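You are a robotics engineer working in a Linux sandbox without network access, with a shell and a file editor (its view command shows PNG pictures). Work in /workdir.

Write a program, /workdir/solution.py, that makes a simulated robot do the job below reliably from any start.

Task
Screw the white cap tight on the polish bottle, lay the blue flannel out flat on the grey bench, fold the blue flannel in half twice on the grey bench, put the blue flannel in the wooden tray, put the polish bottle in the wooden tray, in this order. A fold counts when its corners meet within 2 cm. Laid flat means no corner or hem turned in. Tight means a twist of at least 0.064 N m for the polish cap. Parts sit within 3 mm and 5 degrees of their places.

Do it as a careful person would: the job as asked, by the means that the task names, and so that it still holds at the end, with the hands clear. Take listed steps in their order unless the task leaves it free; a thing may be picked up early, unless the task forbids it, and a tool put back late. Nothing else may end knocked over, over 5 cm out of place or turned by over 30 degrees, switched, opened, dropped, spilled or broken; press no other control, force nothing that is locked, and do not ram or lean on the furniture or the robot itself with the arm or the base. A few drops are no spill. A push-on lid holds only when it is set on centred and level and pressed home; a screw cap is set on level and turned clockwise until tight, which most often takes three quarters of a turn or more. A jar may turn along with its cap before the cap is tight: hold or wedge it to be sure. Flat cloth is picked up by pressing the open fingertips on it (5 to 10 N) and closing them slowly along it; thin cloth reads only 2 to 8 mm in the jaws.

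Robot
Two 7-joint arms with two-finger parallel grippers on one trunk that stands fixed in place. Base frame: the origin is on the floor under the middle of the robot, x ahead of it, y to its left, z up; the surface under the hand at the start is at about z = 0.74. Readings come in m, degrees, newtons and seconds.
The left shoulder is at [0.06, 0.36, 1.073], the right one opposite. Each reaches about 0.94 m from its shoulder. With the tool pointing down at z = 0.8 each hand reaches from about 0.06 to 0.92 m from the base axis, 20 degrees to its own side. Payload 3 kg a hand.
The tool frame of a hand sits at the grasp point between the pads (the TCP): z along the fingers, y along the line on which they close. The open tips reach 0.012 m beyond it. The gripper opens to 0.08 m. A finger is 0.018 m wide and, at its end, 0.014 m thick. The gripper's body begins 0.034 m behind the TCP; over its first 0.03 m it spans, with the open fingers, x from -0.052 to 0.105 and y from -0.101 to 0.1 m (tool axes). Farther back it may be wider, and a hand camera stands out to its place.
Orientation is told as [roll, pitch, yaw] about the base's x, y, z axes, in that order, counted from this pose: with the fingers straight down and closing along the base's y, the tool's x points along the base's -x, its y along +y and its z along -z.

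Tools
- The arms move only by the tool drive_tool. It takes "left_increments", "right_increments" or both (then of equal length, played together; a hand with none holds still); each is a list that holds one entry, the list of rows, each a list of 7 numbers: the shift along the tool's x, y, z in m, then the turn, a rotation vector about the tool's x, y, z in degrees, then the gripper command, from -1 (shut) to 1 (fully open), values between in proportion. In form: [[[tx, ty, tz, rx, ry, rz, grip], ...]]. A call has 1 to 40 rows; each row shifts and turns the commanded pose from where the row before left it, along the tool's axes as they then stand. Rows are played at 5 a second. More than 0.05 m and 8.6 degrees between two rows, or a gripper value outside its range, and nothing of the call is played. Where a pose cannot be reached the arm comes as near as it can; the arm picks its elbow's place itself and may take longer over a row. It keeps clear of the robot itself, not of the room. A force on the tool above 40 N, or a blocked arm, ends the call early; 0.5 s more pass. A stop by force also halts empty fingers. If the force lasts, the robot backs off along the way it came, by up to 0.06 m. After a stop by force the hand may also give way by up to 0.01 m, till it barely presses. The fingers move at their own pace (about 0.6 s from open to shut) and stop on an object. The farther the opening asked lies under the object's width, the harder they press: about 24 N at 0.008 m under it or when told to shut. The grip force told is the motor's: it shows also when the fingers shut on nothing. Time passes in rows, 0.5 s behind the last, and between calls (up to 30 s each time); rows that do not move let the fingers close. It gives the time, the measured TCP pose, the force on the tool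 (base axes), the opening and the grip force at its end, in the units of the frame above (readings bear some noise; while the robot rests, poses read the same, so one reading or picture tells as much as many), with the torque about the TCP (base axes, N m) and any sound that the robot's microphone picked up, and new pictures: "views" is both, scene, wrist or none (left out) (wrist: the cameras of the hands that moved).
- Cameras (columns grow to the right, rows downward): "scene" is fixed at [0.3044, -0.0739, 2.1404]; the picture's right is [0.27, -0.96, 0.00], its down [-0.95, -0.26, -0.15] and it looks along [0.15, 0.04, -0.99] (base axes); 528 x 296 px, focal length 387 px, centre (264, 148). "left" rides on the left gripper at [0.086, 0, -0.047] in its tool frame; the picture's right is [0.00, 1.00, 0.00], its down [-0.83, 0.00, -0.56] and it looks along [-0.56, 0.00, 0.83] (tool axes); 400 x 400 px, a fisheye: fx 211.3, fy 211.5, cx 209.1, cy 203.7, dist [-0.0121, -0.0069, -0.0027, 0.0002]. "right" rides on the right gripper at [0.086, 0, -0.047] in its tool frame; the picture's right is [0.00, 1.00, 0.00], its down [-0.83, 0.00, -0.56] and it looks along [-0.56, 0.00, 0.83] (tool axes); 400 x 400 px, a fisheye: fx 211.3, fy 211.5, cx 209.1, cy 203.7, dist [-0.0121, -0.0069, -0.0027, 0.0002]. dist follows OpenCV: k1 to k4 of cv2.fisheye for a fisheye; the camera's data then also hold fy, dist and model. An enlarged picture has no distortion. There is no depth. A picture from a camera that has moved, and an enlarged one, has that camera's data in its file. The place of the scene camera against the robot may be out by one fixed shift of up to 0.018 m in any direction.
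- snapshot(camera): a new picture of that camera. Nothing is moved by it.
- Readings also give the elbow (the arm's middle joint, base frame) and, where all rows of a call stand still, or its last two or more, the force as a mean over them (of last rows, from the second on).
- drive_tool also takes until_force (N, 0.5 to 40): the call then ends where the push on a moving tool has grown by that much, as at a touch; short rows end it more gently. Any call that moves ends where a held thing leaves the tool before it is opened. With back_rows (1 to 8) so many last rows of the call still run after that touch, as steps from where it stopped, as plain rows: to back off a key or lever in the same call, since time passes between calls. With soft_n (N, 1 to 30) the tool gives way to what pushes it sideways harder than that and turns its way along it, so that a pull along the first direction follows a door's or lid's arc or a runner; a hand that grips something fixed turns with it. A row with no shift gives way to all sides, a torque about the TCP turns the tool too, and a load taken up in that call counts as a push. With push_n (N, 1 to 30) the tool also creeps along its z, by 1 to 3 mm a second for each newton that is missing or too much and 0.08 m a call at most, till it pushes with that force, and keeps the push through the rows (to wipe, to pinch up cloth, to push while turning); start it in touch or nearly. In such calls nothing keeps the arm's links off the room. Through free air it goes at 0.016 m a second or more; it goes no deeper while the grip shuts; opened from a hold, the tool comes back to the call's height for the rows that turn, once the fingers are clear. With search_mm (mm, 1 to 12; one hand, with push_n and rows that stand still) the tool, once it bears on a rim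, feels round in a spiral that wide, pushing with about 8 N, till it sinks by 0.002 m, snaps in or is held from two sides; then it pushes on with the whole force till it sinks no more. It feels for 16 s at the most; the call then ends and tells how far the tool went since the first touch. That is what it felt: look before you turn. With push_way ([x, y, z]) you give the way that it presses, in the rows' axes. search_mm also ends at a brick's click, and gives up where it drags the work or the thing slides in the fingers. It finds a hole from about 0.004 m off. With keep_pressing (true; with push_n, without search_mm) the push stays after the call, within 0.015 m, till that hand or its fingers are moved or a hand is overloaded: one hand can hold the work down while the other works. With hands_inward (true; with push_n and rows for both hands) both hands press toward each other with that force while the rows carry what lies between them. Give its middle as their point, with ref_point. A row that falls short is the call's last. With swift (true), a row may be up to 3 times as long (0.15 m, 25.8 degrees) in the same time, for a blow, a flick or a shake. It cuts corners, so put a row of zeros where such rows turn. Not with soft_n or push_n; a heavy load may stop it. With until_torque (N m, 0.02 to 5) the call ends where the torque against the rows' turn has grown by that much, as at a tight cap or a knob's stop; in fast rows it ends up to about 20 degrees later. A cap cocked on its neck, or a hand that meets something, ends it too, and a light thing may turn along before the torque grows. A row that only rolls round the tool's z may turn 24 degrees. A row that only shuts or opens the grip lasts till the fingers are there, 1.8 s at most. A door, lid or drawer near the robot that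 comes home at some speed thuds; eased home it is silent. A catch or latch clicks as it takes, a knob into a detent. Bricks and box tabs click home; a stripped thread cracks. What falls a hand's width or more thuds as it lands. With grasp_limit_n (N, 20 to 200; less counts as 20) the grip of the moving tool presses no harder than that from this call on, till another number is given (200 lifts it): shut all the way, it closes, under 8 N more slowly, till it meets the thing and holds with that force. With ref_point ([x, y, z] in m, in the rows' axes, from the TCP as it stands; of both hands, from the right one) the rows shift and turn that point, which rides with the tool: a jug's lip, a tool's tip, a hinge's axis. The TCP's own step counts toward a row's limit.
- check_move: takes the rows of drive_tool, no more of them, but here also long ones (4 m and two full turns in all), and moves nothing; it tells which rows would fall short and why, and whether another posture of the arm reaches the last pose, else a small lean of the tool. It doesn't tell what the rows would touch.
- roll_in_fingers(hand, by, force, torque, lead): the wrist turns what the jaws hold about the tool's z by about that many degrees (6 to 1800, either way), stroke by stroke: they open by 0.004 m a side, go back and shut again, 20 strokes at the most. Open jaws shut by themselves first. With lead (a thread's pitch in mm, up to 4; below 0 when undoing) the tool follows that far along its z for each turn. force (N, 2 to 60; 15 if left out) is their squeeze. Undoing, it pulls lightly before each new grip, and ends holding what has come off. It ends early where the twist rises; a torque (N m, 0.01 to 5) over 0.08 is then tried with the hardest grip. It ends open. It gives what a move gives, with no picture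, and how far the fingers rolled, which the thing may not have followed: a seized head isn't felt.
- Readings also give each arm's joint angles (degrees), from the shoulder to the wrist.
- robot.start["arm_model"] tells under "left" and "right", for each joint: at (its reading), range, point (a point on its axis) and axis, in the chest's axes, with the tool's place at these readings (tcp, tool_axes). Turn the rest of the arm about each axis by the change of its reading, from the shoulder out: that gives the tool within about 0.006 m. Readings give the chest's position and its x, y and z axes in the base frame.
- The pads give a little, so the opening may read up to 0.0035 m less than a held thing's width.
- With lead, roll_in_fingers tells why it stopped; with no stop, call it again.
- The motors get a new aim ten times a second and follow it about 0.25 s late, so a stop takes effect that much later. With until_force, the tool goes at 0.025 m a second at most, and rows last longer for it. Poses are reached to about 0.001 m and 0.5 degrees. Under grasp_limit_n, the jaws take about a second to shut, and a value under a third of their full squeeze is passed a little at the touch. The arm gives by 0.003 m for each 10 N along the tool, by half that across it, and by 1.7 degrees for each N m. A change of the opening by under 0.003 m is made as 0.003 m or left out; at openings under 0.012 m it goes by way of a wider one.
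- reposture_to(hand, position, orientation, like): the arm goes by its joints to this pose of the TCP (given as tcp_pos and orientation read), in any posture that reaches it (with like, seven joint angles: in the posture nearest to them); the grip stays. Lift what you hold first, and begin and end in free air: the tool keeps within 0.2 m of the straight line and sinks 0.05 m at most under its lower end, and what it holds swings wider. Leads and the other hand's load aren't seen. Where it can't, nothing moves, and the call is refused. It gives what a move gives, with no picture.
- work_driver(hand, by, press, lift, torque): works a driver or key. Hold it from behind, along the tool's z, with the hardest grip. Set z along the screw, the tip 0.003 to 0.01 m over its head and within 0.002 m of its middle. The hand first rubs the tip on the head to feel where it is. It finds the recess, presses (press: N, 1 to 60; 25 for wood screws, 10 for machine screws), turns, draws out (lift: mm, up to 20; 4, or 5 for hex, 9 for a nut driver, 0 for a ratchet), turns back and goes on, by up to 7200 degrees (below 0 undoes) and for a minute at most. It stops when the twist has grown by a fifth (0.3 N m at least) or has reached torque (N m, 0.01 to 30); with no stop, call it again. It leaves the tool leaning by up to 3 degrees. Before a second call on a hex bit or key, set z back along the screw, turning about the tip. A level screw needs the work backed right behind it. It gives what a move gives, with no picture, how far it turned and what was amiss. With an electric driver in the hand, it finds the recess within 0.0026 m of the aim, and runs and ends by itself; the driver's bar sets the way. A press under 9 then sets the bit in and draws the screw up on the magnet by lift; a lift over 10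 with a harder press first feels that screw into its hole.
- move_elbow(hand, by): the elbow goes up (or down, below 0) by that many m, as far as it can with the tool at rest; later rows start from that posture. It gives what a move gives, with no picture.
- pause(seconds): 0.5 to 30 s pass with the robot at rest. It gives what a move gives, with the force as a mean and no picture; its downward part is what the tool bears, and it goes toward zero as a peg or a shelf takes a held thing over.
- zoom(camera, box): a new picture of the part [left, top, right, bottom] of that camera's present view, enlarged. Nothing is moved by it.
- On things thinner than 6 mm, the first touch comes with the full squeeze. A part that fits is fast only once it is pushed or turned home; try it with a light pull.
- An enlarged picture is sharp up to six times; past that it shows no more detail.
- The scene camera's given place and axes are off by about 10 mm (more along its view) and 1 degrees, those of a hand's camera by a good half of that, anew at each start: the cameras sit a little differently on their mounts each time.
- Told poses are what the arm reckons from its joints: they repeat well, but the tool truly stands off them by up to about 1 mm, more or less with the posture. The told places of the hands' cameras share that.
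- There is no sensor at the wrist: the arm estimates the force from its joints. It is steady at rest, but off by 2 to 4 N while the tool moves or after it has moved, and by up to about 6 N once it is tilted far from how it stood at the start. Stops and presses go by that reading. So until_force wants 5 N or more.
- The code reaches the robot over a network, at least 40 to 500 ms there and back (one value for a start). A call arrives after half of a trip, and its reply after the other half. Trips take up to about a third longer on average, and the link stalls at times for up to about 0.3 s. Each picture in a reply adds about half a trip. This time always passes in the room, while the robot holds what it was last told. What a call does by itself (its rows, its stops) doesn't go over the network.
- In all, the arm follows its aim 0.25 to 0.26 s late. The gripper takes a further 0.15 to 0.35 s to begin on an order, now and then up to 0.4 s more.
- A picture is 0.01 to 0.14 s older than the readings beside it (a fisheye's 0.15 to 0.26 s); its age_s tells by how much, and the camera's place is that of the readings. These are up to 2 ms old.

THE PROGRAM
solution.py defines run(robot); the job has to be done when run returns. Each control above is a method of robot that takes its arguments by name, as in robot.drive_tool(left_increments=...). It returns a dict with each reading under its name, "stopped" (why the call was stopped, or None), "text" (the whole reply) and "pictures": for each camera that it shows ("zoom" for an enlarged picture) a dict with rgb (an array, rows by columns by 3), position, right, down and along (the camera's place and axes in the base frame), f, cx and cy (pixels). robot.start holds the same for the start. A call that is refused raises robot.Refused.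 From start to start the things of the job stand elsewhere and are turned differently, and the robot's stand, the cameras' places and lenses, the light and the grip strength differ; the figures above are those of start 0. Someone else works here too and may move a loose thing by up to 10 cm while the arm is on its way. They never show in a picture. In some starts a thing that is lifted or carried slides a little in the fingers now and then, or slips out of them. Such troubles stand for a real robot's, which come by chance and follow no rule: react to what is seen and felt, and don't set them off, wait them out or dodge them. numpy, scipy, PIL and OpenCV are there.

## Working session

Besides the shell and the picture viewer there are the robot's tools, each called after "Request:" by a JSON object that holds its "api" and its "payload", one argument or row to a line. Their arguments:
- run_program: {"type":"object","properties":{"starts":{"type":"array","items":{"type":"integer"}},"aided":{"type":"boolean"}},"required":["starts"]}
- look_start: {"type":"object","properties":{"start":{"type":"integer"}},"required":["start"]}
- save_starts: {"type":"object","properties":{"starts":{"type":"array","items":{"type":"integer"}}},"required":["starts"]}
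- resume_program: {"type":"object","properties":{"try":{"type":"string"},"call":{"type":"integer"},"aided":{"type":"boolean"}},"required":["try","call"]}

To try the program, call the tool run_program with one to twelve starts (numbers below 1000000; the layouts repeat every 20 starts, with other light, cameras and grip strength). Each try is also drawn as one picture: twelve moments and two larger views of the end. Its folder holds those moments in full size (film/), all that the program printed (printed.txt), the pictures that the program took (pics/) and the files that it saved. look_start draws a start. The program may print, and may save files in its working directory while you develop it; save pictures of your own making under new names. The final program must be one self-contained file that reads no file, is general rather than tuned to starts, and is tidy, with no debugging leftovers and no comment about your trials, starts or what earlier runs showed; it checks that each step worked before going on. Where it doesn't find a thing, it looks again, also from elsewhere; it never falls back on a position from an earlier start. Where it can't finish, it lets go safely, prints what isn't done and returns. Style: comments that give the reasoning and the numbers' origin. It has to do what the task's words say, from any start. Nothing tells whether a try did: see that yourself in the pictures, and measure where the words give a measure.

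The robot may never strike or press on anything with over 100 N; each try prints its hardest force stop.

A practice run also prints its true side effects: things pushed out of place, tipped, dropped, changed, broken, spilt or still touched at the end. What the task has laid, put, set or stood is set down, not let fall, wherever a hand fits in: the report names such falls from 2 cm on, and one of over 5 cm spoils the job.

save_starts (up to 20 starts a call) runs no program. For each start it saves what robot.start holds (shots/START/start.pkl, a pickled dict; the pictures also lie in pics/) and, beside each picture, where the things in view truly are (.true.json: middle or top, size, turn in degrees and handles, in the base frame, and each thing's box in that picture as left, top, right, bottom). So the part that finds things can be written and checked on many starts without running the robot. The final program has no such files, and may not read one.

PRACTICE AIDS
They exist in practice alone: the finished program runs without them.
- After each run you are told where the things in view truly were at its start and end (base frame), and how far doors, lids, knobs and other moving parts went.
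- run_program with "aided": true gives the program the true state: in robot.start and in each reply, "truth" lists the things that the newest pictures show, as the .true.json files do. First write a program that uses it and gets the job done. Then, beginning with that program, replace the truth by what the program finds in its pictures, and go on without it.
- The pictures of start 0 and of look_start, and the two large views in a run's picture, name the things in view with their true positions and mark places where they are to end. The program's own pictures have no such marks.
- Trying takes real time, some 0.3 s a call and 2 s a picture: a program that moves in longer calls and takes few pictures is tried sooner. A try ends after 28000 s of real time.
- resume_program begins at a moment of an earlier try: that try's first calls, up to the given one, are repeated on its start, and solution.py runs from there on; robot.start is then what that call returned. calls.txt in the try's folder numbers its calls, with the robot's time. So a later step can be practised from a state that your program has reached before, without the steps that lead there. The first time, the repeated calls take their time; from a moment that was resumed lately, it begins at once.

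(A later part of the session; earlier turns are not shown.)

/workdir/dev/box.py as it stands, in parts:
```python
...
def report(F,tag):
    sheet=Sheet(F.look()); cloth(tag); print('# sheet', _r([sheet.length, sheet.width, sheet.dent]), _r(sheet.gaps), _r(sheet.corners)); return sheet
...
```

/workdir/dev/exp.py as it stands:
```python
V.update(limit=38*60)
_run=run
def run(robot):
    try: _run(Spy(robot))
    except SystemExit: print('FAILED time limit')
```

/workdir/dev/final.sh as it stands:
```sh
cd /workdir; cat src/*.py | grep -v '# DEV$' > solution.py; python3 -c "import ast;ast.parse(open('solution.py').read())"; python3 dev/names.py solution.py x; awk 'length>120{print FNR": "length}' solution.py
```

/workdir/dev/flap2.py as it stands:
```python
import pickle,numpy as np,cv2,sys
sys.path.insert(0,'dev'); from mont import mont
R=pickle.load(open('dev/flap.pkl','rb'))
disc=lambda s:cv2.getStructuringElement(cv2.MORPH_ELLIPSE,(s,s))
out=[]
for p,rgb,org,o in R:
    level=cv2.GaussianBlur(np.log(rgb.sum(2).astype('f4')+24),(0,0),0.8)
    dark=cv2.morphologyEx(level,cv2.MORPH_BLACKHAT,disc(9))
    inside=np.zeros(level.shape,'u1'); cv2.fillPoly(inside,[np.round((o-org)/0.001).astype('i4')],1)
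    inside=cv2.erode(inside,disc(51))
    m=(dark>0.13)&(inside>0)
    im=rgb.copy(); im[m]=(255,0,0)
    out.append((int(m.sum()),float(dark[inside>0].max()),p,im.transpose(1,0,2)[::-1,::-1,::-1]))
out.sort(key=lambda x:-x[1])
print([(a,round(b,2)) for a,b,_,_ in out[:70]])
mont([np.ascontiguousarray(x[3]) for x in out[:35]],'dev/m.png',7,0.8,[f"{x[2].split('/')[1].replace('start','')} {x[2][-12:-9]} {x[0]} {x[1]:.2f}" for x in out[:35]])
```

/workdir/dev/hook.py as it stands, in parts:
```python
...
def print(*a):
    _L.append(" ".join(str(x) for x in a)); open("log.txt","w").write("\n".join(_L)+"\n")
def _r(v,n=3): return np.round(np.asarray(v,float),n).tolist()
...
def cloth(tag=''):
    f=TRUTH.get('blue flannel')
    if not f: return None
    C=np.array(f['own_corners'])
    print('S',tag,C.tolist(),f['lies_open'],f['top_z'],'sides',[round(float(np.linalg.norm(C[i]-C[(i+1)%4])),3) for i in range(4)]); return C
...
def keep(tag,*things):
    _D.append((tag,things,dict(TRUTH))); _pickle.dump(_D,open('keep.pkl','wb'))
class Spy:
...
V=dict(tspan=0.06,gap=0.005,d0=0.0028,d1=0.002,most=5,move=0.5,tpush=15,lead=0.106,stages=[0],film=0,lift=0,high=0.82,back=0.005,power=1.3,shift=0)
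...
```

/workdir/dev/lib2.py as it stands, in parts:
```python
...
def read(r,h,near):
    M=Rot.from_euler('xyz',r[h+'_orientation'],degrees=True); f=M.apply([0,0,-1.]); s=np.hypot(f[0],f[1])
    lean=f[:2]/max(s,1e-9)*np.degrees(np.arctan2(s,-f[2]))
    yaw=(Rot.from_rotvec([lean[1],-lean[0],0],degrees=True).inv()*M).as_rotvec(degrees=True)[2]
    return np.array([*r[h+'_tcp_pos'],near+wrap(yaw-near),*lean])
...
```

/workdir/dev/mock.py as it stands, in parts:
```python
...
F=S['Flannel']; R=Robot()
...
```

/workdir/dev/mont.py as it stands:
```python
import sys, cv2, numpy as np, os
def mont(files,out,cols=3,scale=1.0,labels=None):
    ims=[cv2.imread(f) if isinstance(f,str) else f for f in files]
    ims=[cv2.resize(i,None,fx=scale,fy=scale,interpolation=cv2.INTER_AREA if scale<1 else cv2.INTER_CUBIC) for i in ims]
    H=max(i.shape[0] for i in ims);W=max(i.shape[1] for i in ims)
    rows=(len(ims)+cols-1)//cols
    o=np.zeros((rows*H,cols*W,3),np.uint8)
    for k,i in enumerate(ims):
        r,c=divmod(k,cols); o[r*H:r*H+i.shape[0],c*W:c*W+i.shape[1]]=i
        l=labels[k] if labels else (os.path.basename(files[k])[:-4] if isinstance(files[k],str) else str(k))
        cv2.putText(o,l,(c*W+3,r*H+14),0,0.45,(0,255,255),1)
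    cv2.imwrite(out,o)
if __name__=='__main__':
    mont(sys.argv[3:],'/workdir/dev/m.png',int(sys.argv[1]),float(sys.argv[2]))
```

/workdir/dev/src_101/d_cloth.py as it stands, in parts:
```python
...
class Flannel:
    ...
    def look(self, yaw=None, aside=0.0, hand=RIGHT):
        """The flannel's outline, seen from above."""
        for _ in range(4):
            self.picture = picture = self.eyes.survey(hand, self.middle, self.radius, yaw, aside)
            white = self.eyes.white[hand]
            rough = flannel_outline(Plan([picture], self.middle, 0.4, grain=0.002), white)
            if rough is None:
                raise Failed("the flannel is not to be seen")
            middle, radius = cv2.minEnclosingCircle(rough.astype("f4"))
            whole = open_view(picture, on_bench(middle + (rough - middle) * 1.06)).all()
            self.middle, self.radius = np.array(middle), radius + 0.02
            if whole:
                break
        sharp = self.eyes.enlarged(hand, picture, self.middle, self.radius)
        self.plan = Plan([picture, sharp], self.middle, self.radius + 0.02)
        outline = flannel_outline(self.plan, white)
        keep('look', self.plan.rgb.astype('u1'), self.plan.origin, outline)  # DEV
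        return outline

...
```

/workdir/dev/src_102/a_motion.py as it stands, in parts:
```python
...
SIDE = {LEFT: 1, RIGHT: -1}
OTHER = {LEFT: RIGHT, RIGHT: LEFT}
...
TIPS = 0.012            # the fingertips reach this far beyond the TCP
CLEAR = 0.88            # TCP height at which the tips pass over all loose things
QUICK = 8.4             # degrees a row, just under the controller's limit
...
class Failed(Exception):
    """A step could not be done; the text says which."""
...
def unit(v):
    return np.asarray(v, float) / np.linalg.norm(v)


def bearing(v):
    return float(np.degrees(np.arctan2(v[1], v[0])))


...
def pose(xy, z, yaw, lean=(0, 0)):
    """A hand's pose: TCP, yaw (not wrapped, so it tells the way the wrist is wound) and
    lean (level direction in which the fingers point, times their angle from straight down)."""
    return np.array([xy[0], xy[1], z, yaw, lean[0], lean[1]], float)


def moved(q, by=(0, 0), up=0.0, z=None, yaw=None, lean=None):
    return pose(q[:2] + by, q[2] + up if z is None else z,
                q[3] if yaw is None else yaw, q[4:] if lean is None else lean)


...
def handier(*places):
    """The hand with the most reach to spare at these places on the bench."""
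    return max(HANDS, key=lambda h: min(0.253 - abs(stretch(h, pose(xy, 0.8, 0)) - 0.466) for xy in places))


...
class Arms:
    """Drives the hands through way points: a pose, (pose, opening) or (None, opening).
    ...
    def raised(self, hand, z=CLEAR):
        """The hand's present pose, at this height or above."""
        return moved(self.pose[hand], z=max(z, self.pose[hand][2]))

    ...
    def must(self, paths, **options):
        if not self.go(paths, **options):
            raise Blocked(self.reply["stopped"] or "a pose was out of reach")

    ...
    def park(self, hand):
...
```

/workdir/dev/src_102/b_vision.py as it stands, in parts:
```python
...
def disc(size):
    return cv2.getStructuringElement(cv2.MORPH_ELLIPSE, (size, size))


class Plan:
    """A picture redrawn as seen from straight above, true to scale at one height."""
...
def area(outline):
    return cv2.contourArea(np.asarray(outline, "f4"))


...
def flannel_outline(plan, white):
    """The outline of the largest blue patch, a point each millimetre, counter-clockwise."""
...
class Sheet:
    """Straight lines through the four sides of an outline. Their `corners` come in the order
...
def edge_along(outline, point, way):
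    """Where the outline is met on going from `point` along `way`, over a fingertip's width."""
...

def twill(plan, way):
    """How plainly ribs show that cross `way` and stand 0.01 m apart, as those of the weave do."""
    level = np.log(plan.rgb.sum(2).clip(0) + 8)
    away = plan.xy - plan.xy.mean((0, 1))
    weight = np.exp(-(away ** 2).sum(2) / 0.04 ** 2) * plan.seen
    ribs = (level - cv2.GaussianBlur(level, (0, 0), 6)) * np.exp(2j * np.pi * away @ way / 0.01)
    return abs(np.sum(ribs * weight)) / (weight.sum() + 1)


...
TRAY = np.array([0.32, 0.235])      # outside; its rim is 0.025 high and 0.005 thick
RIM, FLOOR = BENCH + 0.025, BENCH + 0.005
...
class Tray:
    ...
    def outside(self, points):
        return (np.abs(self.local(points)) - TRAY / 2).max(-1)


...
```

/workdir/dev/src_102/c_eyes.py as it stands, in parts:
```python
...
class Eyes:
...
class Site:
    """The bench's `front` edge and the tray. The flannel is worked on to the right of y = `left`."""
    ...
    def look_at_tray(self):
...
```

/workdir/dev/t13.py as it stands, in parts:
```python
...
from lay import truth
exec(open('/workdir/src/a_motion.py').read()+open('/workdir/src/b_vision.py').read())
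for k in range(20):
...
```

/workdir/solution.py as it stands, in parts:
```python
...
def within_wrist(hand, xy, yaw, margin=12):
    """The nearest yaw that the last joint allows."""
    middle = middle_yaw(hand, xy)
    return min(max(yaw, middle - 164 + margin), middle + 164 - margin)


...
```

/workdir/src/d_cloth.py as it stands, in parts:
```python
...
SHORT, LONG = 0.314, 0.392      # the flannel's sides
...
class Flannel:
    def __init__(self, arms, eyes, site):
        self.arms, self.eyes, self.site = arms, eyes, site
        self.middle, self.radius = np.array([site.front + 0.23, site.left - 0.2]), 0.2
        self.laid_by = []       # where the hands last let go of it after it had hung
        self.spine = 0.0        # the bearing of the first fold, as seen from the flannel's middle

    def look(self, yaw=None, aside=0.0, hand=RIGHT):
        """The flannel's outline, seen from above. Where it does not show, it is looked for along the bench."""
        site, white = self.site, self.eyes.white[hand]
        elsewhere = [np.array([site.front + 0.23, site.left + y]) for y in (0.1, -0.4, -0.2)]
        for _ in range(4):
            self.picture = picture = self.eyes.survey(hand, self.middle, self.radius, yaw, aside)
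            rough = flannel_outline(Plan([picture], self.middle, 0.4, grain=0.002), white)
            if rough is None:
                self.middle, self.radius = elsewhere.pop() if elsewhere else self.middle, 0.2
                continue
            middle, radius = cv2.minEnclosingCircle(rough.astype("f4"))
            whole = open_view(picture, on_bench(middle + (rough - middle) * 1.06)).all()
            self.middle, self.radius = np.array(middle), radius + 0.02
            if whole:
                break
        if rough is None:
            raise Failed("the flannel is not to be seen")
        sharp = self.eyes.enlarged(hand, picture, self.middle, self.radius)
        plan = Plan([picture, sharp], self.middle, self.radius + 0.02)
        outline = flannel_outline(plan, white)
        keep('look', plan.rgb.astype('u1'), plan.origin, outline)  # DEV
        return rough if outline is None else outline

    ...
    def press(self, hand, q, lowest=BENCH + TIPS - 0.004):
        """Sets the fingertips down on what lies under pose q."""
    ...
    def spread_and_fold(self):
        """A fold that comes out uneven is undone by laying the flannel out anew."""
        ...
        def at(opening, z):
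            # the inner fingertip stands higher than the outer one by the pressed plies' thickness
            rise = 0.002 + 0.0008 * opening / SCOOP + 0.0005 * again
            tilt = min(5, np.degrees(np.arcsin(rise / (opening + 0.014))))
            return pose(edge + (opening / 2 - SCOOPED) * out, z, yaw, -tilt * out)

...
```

```bash
cd /workdir && cat dev/hook.py dev/box.py; sed -n 596,690p src/d_cloth.py
```

```text
import time as _time, pickle as _pickle, os as _os, sys as _sys
_T0=_time.time(); _L=[]; _D=[]; TRUTH={}
def print(*a):
    _L.append(" ".join(str(x) for x in a)); open("log.txt","w").write("\n".join(_L)+"\n")
def _r(v,n=3): return np.round(np.asarray(v,float),n).tolist()
def _see(r):
    for t in r.get('truth') or []: TRUTH[t['name']]=t
def cloth(tag=''):
    f=TRUTH.get('blue flannel')
    if not f: return None
    C=np.array(f['own_corners'])
    print('S',tag,C.tolist(),f['lies_open'],f['top_z'],'sides',[round(float(np.linalg.norm(C[i]-C[(i+1)%4])),3) for i in range(4)]); return C
def things(tag):
    c,b=TRUTH.get('polish cap'),TRUTH.get('polish bottle')
    if c and b: print('T',tag,'cap',c['centre'],c['tilt'],'bot',b['centre'],b['tilt'],'rel',(c['yaw']-b['yaw'])%360)
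def keep(tag,*things):
    _D.append((tag,things,dict(TRUTH))); _pickle.dump(_D,open('keep.pkl','wb'))
class Spy:
    def __init__(s,robot): s.r=robot; s.start=robot.start; s.Refused=robot.Refused; s.n=0; s.t=robot.start.get('time_s',0); _see(robot.start)
    def __getattr__(s,name):
        def call(**kw):
            if _time.time()-_T0>V.get('limit',1e9) and s.n>0: raise SystemExit('time limit')
            t0=_time.time(); r=getattr(s.r,name)(**kw); s.n+=1; _see(r)
            for k,p in (r.get('pictures') or {}).items(): cv2.imwrite('c%03d_%s.jpg'%(s.n,k),p['rgb'][:,:,::-1],[1,92])
            f=_sys._getframe(1)
            while f.f_code.co_name in('go','must','can','note'): f=f.f_back
            tag='%d %s:%s'%(s.n,f.f_code.co_name,f.f_lineno)
            ex=' | '.join(l for l in r['text'].split('\n') if not l.startswith(('left_','right_','chest','time_s','left joints','right joints','stopped','stops so far')))
            if name=='check_move': print(tag,'check',ex[:200])
            elif 'time_s' in r and 'left_tcp_pos' in r:
                hs=[h for h in HANDS if h+'_increments' in kw or kw.get('hand')==h] or HANDS
                print(tag,'t%.0f+%.1f(%.0f)'%(r['time_s'],r['time_s']-s.t,_time.time()-t0),*['%s%s%s w%.1f F%s q%s'%(h[0],_r(r[h+'_tcp_pos']),np.round(r[h+'_orientation']).astype(int).tolist(),1000*r[h+'_width'],np.round(r[h+'_contact_force']).astype(int).tolist(),np.round(r[h+'_joint angles']).astype(int).tolist()) for h in hs],(r['stopped'] or '')[:110],ex[:220]); s.t=r['time_s']
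            return r
        return call
import re as _re
START=int((_re.findall(r"start(\d+)",_os.getcwd()) or [0])[-1])
def RUN(): return int(_re.findall(r"(\d+)_start",_os.getcwd())[-1]) if '_start' in _os.getcwd() else int(_os.environ.get('N',48))
V=dict(tspan=0.06,gap=0.005,d0=0.0028,d1=0.002,most=5,move=0.5,tpush=15,lead=0.106,stages=[0],film=0,lift=0,high=0.82,back=0.005,power=1.3,shift=0)
_run=run
def sandbox(robot,log):
    """log: the 'cal' line (and the '# mount' error) of the try that is resumed"""
    robot=Spy(robot); arms=Arms(robot); eyes=Eyes(arms)
    eyes.error={LEFT:np.array(log[0])*1e-3,RIGHT:np.array(log[1])*1e-3}; eyes.white={LEFT:np.array(log[2]),RIGHT:np.array(log[3])}
    s=Site.__new__(Site); s.eyes=eyes; s.pictures={}; s.front=log[4]; s.tray=Tray(log[5],log[6]); s.left=s.tray.right-0.02
    return arms,eyes,s,Flannel(arms,eyes,s)
L290=([-1.0,2.9,-3.3,3.3,-1.0,-3.9],[-9.3,-3.0,4.7,2.4,-3.3,0.5],[0.0132,-0.0419],[-0.0011,-0.0221],0.26,(0.544,-0.04),-3)
def report(F,tag):
    sheet=Sheet(F.look()); cloth(tag); print('# sheet', _r([sheet.length, sheet.width, sheet.dent]), _r(sheet.gaps), _r(sheet.corners)); return sheet
L960=([-2.9,4.6,-1.2,0.7,-0.8,-2.7],[3.4,-3.6,0.0,-1.0,-3.1,-4.1],[0.015,-0.0435],[-0.0188,-0.030],0.311,(0.634,-0.013),-12.65)
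L961=([3.7,0.4,-2.3,-7.6,0.1,5.3],[1.7,1.4,-1.2,2.3,-5.6,9.4],[0.1119,-0.1136],[0.0421,-0.0911],0.313,(0.621,0.022),2.38)
L1005=([5.8, 3.9, -4.1, 0.7, 0.0, -2.1],[-5.9, -2.6, 1.7, -1.2, -8.8, 6.6],[-0.012,-0.0001],[-0.0855,0.0139],0.262,(0.633,0.151),-0.03)
L1019=([2.6, 1.8, -4.1, -3.6, -0.5, 1.9],[4.1, 4.7, -6.0, -5.7, 6.4, -8.0],[0.0887,-0.0848],[0.0531,-0.0484],0.362,(0.62,-0.02),-1.14)
L1027=([-3.8,0.7,8.4,-0.9,1.5,0.3],[-6.1,-0.7,9.6,-5.7,-2.8,2.5],[0.0046,-0.0122],[-0.0238,-0.0033],0.309,(0.715,0.011),10.72)
L1023=([-6.0,-2.9,5.4,-7.2,0.3,6.6],[6.0,0.7,-0.8,1.4,14.8,4.5],[0.0049,-0.021],[0.0127,-0.0127],0.409,(0.71,0.105),3.56)
    # ------------------------------------------------------------ into the tray

    def scoop(self, hand, edge, out, yaw, again):
        """Sweeps up the edge of all four plies; `out` points away from the flannel. The outer finger
        runs along the bench, while the inner one stands still and pins the plies, so that none shifts.
        They arch up double, so four layers in the jaws may be the upper two plies alone. Swept `again`,
        they stand up single along their crease, and four layers are all of them."""
        arms = self.arms

        def at(opening, z):
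            # the inner fingertip stands higher than the outer one by the pressed plies' thickness
            rise = 0.002 + 0.0008 * opening / SCOOP + 0.0005 * again
            tilt = min(5, np.degrees(np.arcsin(rise / (opening + 0.014))))
            return pose(edge + (opening / 2 - SCOOPED) * out, z, yaw, -tilt * out)

        def sweep(last, push):
            openings = np.linspace(arms.width[hand], last, 2 + int(abs(arms.width[hand] - last) / 0.004))
            path = [(at(w, arms.pose[hand][2]), w) for w in openings]
            return arms.go({hand: [None] * 2 + path + [None] * 2}, push_n=push)

        arms.must({hand: [(arms.raised(hand, 0.93), SCOOP), at(SCOOP, 0.93), at(SCOOP, 0.82)]}, turn=QUICK, look=True)
        edge = edge_along(self.close_look(hand, edge, BENCH + 0.005), edge - 0.04 * out, out)
        self.press(hand, at(SCOOP, 0.77))
        for _ in range(3):
            if sweep(0, 15):
                break
        arms.must({hand: [moved(arms.pose[hand], up=0.02, lean=(0, 0))]})
        cloth('scoop')  # DEV
        if arms.width[hand] < (3 if again else 5) * LAYER:
            self.press(hand, at(0, 0.77))
            sweep(SCOOP, 5)
            raise Failed("not all plies are in the jaws")

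    def draw_in(self, sheet, along, again):
        """Scoops up the side of the first fold, which faces the tray, and draws the flannel over the rim by it."""
        arms, tray = self.arms, self.site.tray
        edge = edge_along(sheet.outline, sheet.middle, sheet.left)
        # 0.006 m past the middle, so that the trailing corners do not stay on the rim
        end = pose(tray.at(along, LONG / 4 + 0.006 - SCOOPED), 0.776, bearing(tray.along))
        reached = in_reach(RIGHT, pose(edge, BENCH + TIPS, 0)) and reaching(RIGHT, end, 15) is not None
        hand = RIGHT if reached else LEFT
        arms.park(OTHER[hand])
        self.scoop(hand, edge, sheet.left, bearing(sheet.ahead), again)
        # Lower, the rim would hold the bottom ply back; higher, the plies would hang free and fan out.
        arc = [moved(end, -short * tray.across, z=z)
               for short, z in ((0.185, 0.87), (0.11, 0.865), (0.04, 0.83), (0.01, 0.80))]
        arms.must({hand: [moved(arms.pose[hand], 0.01 * sheet.left, z=0.82), *arc, end, None]}, step=0.012)
        self.middle = tray.at(along, 0)
        self.check_held([hand])
        cloth('down')  # DEV
        arms.must({hand: [(None, SCOOP)] * 4 + [moved(end, z=CLEAR)]}, step=0.015)

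    def into_tray(self, sheet):
        """Lays the folded flannel across the tray's near end. Returns its outline there."""
        site = self.site
        site.look_at_tray()
        along = SHORT / 4 + 0.025 - TRAY[0] / 2
        for attempt in range(6):
            tray = site.tray
            self.spine += wrap(4 * (bearing(sheet.ahead) - self.spine)) / 4
            turn = wrap(bearing(tray.across) - self.spine)
            try:
                if tray.outside(sheet.middle) < -0.06:      # only a hem is left on the rim
                    self.slide(sheet, tray.at(along, 0), np.clip(turn, -20, 20))
                else:
                    beside = tray.at(along, -TRAY[1] / 2 - 0.05 - LONG / 4)
                    amiss = abs(turn) > 5 or np.linalg.norm(sheet.middle - beside) > 0.015
                    if amiss and tray.outside(sheet.outline).min() > -0.015:
                        self.slide(sheet, beside, turn)
                        sheet = Sheet(self.look())
                    cloth('slid')  # DEV
                    self.draw_in(sheet, along, again=attempt > 0)
            except Failed as trouble:
                print("Setback:", trouble)
                self.let_go()
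            site.look_at_tray()
            sheet = Sheet(self.look(hand=handier(self.middle)))
            cloth('tray')  # DEV
            print('# outside', site.tray.outside(sheet.outline).max(), _r([sheet.length, sheet.width, sheet.dent]), _r(sheet.gaps))  # DEV
            # drawn at the bench's height, a hem that stands up by the rim shows up to 0.01 m too far out
            if site.tray.outside(sheet.outline).max() < 0.01:
                return sheet.outline
        raise Failed("the flannel does not lie in the tray")
```

```bash
cd /workdir && sed -i 's/out\[:35\]/out[33:47]/g; s/dark>0.13/dark>0.15/' dev/flap2.py && python3 dev/flap2.py >/dev/null
```

```text
(no output)
```

View /workdir/dev/m.png

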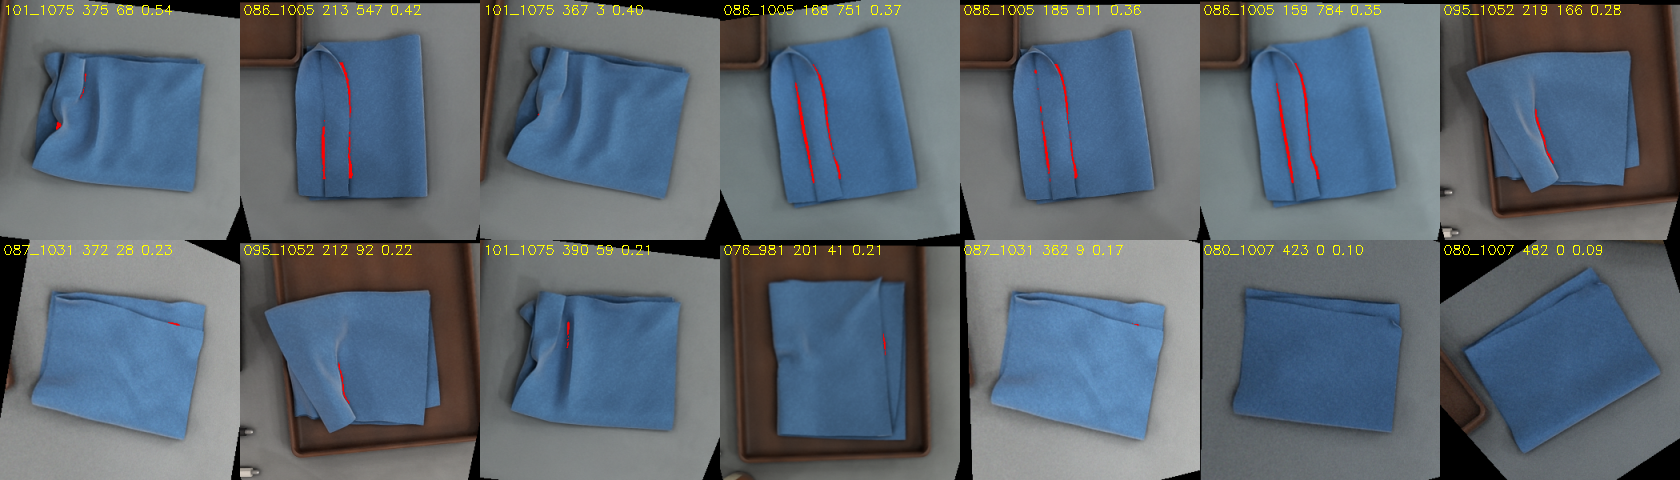

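```bash
cd /workdir && python3 - <<'E'
p='src/b_vision.py'; s=open(p).read()
s=s.replace('''def twill(plan, way):''','''def flap_on(plan, outline):
    """The places where a flap's edge shadows the folded flannel, or None. Such a line is a fifth darker
    than the cloth beside it, where weave and grain give a tenth, and 0.04 by 0.003 m at least."""
    level = cv2.GaussianBlur(np.log(plan.rgb.sum(2).clip(0) + 24), (0, 0), 0.8)
    inside = cv2.fillPoly(np.zeros(level.shape, "u1"), [((outline - plan.origin) / plan.grain).astype("i4")], 1)
    inside = cv2.erode(inside, disc(51))        # the plies' own edges lie within 0.025 m of the outline
    shadow = plan.xy[(cv2.morphologyEx(level, cv2.MORPH_BLACKHAT, disc(9)) > 0.15) & (inside > 0)]
    return shadow if len(shadow) * plan.grain ** 2 > 0.04 * 0.003 else None


def twill(plan, way):''')
open(p,'w').write(s)
p='src/d_cloth.py'; s=open(p).read()
s=s.replace('''        plan = Plan([picture, sharp], self.middle, self.radius + 0.02)
        outline = flannel_outline(plan, white)
        keep('look', plan.rgb.astype('u1'), plan.origin, outline)  # DEV
''','''        self.plan = Plan([picture, sharp], self.middle, self.radius + 0.02)
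        outline = flannel_outline(self.plan, white)
        keep('look', self.plan.rgb.astype('u1'), self.plan.origin, outline)  # DEV
''')
s=s.replace('''        self.spine = 0.0        # the bearing of the first fold, as seen from the flannel's middle
''','''        self.spine = 0.0        # the bearing of the first fold, as seen from the flannel's middle
        self.picture = self.plan = None     # of the last look
''')
s=s.replace('''    def into_tray(self, sheet):
''','''    def brush(self, sheet, flap):
        """Turns a flap back with the shut fingertips, which skim the plies from inside it to their edge."""
        arms, tray = self.arms, self.site.tray
        hand, way = handier(sheet.middle), unit(flap.mean(0) - sheet.middle)
        start = sheet.middle + way * (((flap - sheet.middle) @ way).min() - 0.025)
        edge = edge_along(sheet.outline, sheet.middle, way)
        # the camera points away from the robot, since the bottle may stand before the tray
        q = pose(start, 0.77, bearing(tray.along) - 180 * SIDE[hand])
        arms.park(OTHER[hand])
        arms.must({hand: [(arms.raised(hand), 0.0), moved(q, z=CLEAR)]}, turn=QUICK)
        self.press(hand, q)
        low = moved(arms.pose[hand], up=V.get('skim', 0.006))
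        over = moved(low, edge - start, z=RIM + TIPS + 0.004)
        arms.must({hand: [low, moved(low, edge - start - 0.035 * way), over, moved(over, z=CLEAR)]}, step=0.008)

    def tidied(self, sheet):
        """Sweeping can turn a part of the upper plies over. It is brushed back; failing that, or if a
        fold has come undone, the flannel is folded anew while it lies on the bench. Returns its Sheet."""
        for _ in range(3):
            flap = flap_on(self.plan, sheet.outline)
            print('# flap', None if flap is None else (len(flap), _r(flap.mean(0))), area(sheet.outline) / (SHORT * LONG / 4))  # DEV
            if flap is None:
                break
            with suppress(Failed):
                self.brush(sheet, flap)
            sheet = Sheet(self.look(hand=handier(self.middle)))
            cloth('brushed')  # DEV
        if flap_on(self.plan, sheet.outline) is not None or not 0.18 < area(sheet.outline) / (SHORT * LONG) < 0.33:
            print("Setback: the folded flannel has come into disorder")
            if self.site.tray.outside(sheet.middle) > 0:
                return self.spread_and_fold()
        return sheet

    def into_tray(self, sheet):
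''')
s=s.replace('''        site = self.site
        site.look_at_tray()
        along = SHORT / 4 + 0.025 - TRAY[0] / 2
''','''        site, sheet = self.site, self.tidied(sheet)
        site.look_at_tray()
        along = SHORT / 4 + 0.025 - TRAY[0] / 2
''')
s=s.replace('''            sheet = Sheet(self.look(hand=handier(self.middle)))
            cloth('tray')  # DEV
''','''            sheet = self.tidied(Sheet(self.look(hand=handier(self.middle))))
            cloth('tray')  # DEV
''')
open(p,'w').write(s)
E
cat > dev/exp103.py <<'E'
def run(robot):
    robot=Spy(robot); arms=Arms(robot); eyes=Eyes(arms)
    site=Site(eyes); F=Flannel(arms,eyes,site)
    F.middle,F.radius,F.spine=site.tray.at(-0.056,-0.265),0.15,bearing(site.tray.across)
    print('cal', {h: _r(1000 * e, 1) for h, e in eyes.error.items()}, eyes.white, 'site', site.front, site.left, _r(site.tray.middle), bearing(site.tray.along))
    def no(): raise Failed('would refold')
    F.spread_and_fold=no
    try:
        sheet=report(F,'start')
        sheet=F.tidied(sheet)
        report(F,'end')
    except Failed as e: print('FAILED',e)
E
cp dev/exp095.py dev/exp.py; sh dev/mk.sh; timeout 300 python3 dev/mock.py 1067 Stopped Done Setback '# flap'; cp dev/exp103.py dev/exp.py; sh dev/mk.sh
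```

```text
1067 t=416
# flap None 0.9899013073327094
# flap None 0.9843358083560115
Done.
```

Request:
{"api": "resume_program", "payload": {
  "try": "102_start2006",
  "call": 313,
  "aided": true
}}

```text
start 2006: the program ran to its end; ended at 737 s after 18 calls; force stops 0; side effects: none; picture: runs/103_start2006/film.png
truly, at the start (base frame, m): polish bottle middle [0.388, -0.249, 0.792], turned -69.0 degrees; polish cap middle [0.295, 0.136, 0.748], turned -64.0 degrees; blue flannel middle [0.446, -0.411, 0.761], its own corners [[0.353, -0.383, 0.741], [0.434, -0.452, 0.741], [0.58, -0.476, 0.741], [0.445, -0.323, 0.742]], 27% lying open; grey bench top [0.695, 0.068, 0.74], turned -90.0 degrees; care tray top [0.507, -0.062, 0.745], turned -84.0 degrees; black power plug middle [0.463, 0.138, 0.745], turned -170.0 degrees; white power plug middle [0.413, 0.131, 0.745], turned -168.0 degrees; wooden tray middle [0.507, -0.062, 0.752], turned -84.0 degrees; white power lead middle [0.413, 0.24, 0.742]; orange patch plug middle [0.363, 0.172, 0.746], turned -160.0 degrees; black power lead middle [0.463, 0.29, 0.742]
truly, at the end (base frame, m): polish bottle middle [0.301, 0.011, 0.792], turned -14.0 degrees; polish cap middle [0.301, 0.011, 0.84], turned 125.0 degrees; blue flannel middle [0.463, -0.328, 0.745], its own corners [[0.401, -0.427, 0.749], [0.401, -0.426, 0.741], [0.395, -0.428, 0.743], [0.394, -0.427, 0.749]], 26% lying open; grey bench top [0.695, 0.068, 0.74], turned -90.0 degrees; care tray top [0.507, -0.061, 0.745], turned -84.0 degrees; blue patch plug middle [0.313, 0.615, 0.746], turned -162.0 degrees; orange patch lead middle [0.363, 0.595, 0.743]; orange patch plug middle [0.363, 0.698, 0.746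], turned -160.0 degrees; black power lead middle [0.413, 0.58, 0.742]; white power lead middle [0.463, 0.63, 0.742]; orange patch plug middle [0.363, 0.492, 0.746], turned -160.0 degrees; black power plug middle [0.413, 0.732, 0.745], turned -170.0 degrees; white power plug middle [0.463, 0.521, 0.745], turned -168.0 degrees; white power plug middle [0.463, 0.739, 0.745], turned -167.0 degrees; blue patch lead middle [0.313, 0.435, 0.743]; black power plug middle [0.413, 0.428, 0.745], turned -170.0 degrees
```

```bash
cd /workdir/runs/103_start2006 && tail -22 log.txt | cut -c1-260; ls *.jpg | tail -8; python3 /workdir/dev/mont.py 3 1 $(ls c*zoom.jpg)
```

```text
2 calibrate:734 t698+1.8(3) l[0.4, 0.15, 0.951][0, 0, 10] w79.9 F[-2, 2, 0] q[14, -15, 19, 154, 7, 40, 36] r[0.4, -0.25, 0.95][0, 0, -10] w79.9 F[-1, 0, -1] q[-2, -23, 22, 162, 13, 41, 18]  
3 calibrate:734 t700+2.2(3) l[0.42, 0.17, 0.95][0, 0, -25] w79.9 F[-2, 1, 0] q[16, -13, 12, 153, 5, 40, 0] r[0.42, -0.27, 0.95][0, 0, 25] w79.9 F[0, 1, 1] q[2, -20, 13, 159, 7, 40, -16]  
4 calibrate:734 t702+2.3(3) l[0.601, 0.25, 0.96][0, 0, -35] w79.9 F[-3, 3, 1] q[8, 9, 3, 125, -1, 46, -23] r[0.6, -0.35, 0.96][0, 0, 35] w79.9 F[0, 0, 0] q[-5, 7, 6, 128, -1, 46, -33]  
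5 calibrate:734 t705+2.3(3) l[0.56, 0.15, 0.97][0, 0, -5] w79.9 F[-2, 0, 0] q[16, 6, 7, 127, -1, 47, 19] r[0.56, -0.249, 0.971][0, 0, 5] w79.9 F[0, 0, 1] q[2, 2, 10, 132, -1, 46, 8]  
6 calibrate:734 t707+2.3(3) l[0.44, 0.15, 1.1][0, 0, 0] w79.9 F[-4, 1, 0] q[19, -21, 9, 136, 4, 65, 26] r[0.44, -0.252, 1.1][0, 0, 0] w79.9 F[1, 0, 0] q[4, -29, 10, 143, 6, 66, 11]  
7 park:251 t710+3.5(2) l[0.359, 0.62, 0.999][0, 0, 0] w79.9 F[-4, 0, 1] q[-6, -25, -35, 152, -18, 51, -27]  
8 survey:769 t713+2.4(2) r[0.524, -0.064, 1.114][0, 0, 0] w79.9 F[0, 0, -1] q[9, -2, 23, 114, 1, 67, 32]  
cal {'left': [1.4, 5.4, -0.9, 1.4, 0.0, -3.4], 'right': [-5.4, 0.1, -4.4, 3.8, -2.2, -3.2]} {'left': array([-0.06171703,  0.02721047], dtype=float32), 'right': array([-0.06731606,  0.03732085], dtype=float32)} site 0.26399999999999996 -0.21042192562469988 [0.5
9 survey:769 t716+2.7(3) r[0.5, -0.329, 1.117][0, 0, 0] w79.9 F[1, 0, 0] q[-2, -20, 5, 133, 2, 67, 3]  
S start [[0.408, -0.436, 0.749], [0.406, -0.434, 0.741], [0.4, -0.436, 0.743], [0.4, -0.436, 0.749]] 0.25 0.78 sides [0.008, 0.007, 0.006, 0.008]
# sheet [0.157, 0.189, 0.004] [0.005, 0.004, 0.003, 0.005] [[0.39, -0.259], [0.401, -0.437], [0.562, -0.424], [0.538, -0.224]]
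# flap (362, [0.447, -0.301]) 0.957178565329249
11 brush:1453 t722+6.4(4) r[0.473, -0.337, 0.88][0, 0, -175] w0.0 F[1, 2, -1] q[19, -1, -16, 154, -1, 27, -181]  
12 press:857 t723+1.4(2) r[0.474, -0.336, 0.77][0, 0, -175] w0.0 F[0, 1, 0] q[13, 20, -7, 151, 15, 10, -193]  
13 press:858 t726+2.4(5) r[0.475, -0.337, 0.757][0, 0, -175] w0.0 F[-1, 3, 3] q[9, 22, -3, 150, 11, 8, -190] stopped in row 9 (right hand): the force on the tool changed by as much as was asked; the commanded pose now l 
14 brush:1457 t732+6.1(14) r[0.41, -0.254, 0.879][0, 0, -175] w0.0 F[0, 0, -1] q[25, -8, -9, 162, -3, 25, -166]  
15 survey:769 t734+2.6(3) r[0.448, -0.332, 1.116][0, 0, 175] w0.0 F[-1, 2, 0] q[22, -31, -15, 142, -9, 69, -164]  
S brushed [[0.401, -0.427, 0.749], [0.401, -0.426, 0.741], [0.395, -0.428, 0.743], [0.394, -0.427, 0.749]] 0.26 0.765 sides [0.008, 0.007, 0.006, 0.007]
# flap None 1.0185181379076682
17 survey:769 t736+1.9(2) r[0.438, -0.32, 1.116][0, 0, 175] w0.0 F[2, 0, 0] q[22, -33, -14, 143, -8, 69, -162]  
S end [[0.401, -0.427, 0.749], [0.401, -0.426, 0.741], [0.395, -0.428, 0.743], [0.394, -0.427, 0.749]] 0.26 0.765 sides [0.008, 0.007, 0.006, 0.007]
# sheet [0.158, 0.198, 0.001] [0.001, 0.003, 0.002, 0.001] [[0.377, -0.229], [0.388, -0.429], [0.552, -0.417], [0.528, -0.223]]
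c006_right.jpg
c008_right.jpg
c009_right.jpg
c010_zoom.jpg
c015_right.jpg
c016_zoom.jpg
c017_right.jpg
c018_zoom.jpg
```

View /workdir/dev/m.png

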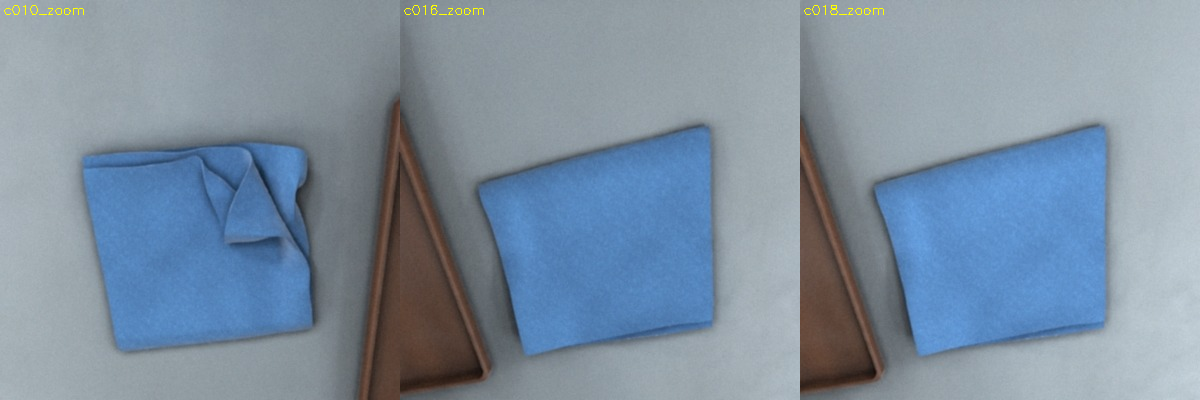

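```bash
cd /workdir && python3 - <<'E'
p='src/d_cloth.py'; s=open(p).read()
s=s.replace("low = moved(arms.pose[hand], up=V.get('skim', 0.006))","low = moved(arms.pose[hand], up=0.006)        # about as much as the plies spring back")
s=s.replace("q = pose(start, 0.77, bearing(tray.along) - 180 * SIDE[hand])","q = pose(start, 0.77, within_wrist(hand, start, bearing(tray.along) - 180 * SIDE[hand], 20))")
s=s.replace("""        if flap_on(self.plan, sheet.outline) is not None or not 0.18 < area(sheet.outline) / (SHORT * LONG) < 0.33:
""","""        share = area(sheet.outline) / (SHORT * LONG)        # a quarter, if both folds hold
        if flap_on(self.plan, sheet.outline) is not None or not 0.18 < share < 0.33:
""")
open(p,'w').write(s)
E
sh dev/final.sh; grep -n -E "V\.|DEV|cloth\(|keep\(|_r\(" solution.py; (for s in 1067 1076; do timeout 400 python3 dev/mock.py $s > /tmp/mock_$s.txt 2>&1 & done; wait; tail -n 6 /tmp/mock_1067.txt /tmp/mock_1076.txt); cp -r src dev/src_104; cp solution.py dev/solution_104.py; diff dev/solution_102.py solution.py
```

```text
unused run
==> /tmp/mock_1067.txt <==
Done.
1067 t=416


==> /tmp/mock_1076.txt <==
Done.
1076 t=394

505a506,515
> def flap_on(plan, outline):
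>     """The places where a flap's edge shadows the folded flannel, or None. Such a line is a fifth darker
>     than the cloth beside it, where weave and grain give a tenth, and 0.04 by 0.003 m at least."""
>     level = cv2.GaussianBlur(np.log(plan.rgb.sum(2).clip(0) + 24), (0, 0), 0.8)
>     inside = cv2.fillPoly(np.zeros(level.shape, "u1"), [((outline - plan.origin) / plan.grain).astype("i4")], 1)
>     inside = cv2.erode(inside, disc(51))        # the plies' own edges lie within 0.025 m of the outline
>     shadow = plan.xy[(cv2.morphologyEx(level, cv2.MORPH_BLACKHAT, disc(9)) > 0.15) & (inside > 0)]
>     return shadow if len(shadow) * plan.grain ** 2 > 0.04 * 0.003 else None
> 
> 
802a813
>         self.picture = self.plan = None     # of the last look
822,823c833,834
<         plan = Plan([picture, sharp], self.middle, self.radius + 0.02)
<         outline = flannel_outline(plan, white)
---
>         self.plan = Plan([picture, sharp], self.middle, self.radius + 0.02)
>         outline = flannel_outline(self.plan, white)
1410a1422,1453
>     def brush(self, sheet, flap):
>         """Turns a flap back with the shut fingertips, which skim the plies from inside it to their edge."""
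>         arms, tray = self.arms, self.site.tray
>         hand, way = handier(sheet.middle), unit(flap.mean(0) - sheet.middle)
>         start = sheet.middle + way * (((flap - sheet.middle) @ way).min() - 0.025)
>         edge = edge_along(sheet.outline, sheet.middle, way)
>         # the camera points away from the robot, since the bottle may stand before the tray
>         q = pose(start, 0.77, within_wrist(hand, start, bearing(tray.along) - 180 * SIDE[hand], 20))
>         arms.park(OTHER[hand])
>         arms.must({hand: [(arms.raised(hand), 0.0), moved(q, z=CLEAR)]}, turn=QUICK)
>         self.press(hand, q)
>         low = moved(arms.pose[hand], up=0.006)        # about as much as the plies spring back
>         over = moved(low, edge - start, z=RIM + TIPS + 0.004)
>         arms.must({hand: [low, moved(low, edge - start - 0.035 * way), over, moved(over, z=CLEAR)]}, step=0.008)
> 
>     def tidied(self, sheet):
>         """Sweeping can turn a part of the upper plies over. It is brushed back; failing that, or if a
>         fold has come undone, the flannel is folded anew while it lies on the bench. Returns its Sheet."""
>         for _ in range(3):
>             flap = flap_on(self.plan, sheet.outline)
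>             if flap is None:
>                 break
>             with suppress(Failed):
>                 self.brush(sheet, flap)
>             sheet = Sheet(self.look(hand=handier(self.middle)))
>         share = area(sheet.outline) / (SHORT * LONG)        # a quarter, if both folds hold
>         if flap_on(self.plan, sheet.outline) is not None or not 0.18 < share < 0.33:
>             print("Setback: the folded flannel has come into disorder")
>             if self.site.tray.outside(sheet.middle) > 0:
>                 return self.spread_and_fold()
>         return sheet
> 
1413c1456
<         site = self.site
---
>         site, sheet = self.site, self.tidied(sheet)
1434c1477
<             sheet = Sheet(self.look(hand=handier(self.middle)))
---
>             sheet = self.tidied(Sheet(self.look(hand=handier(self.middle))))
```

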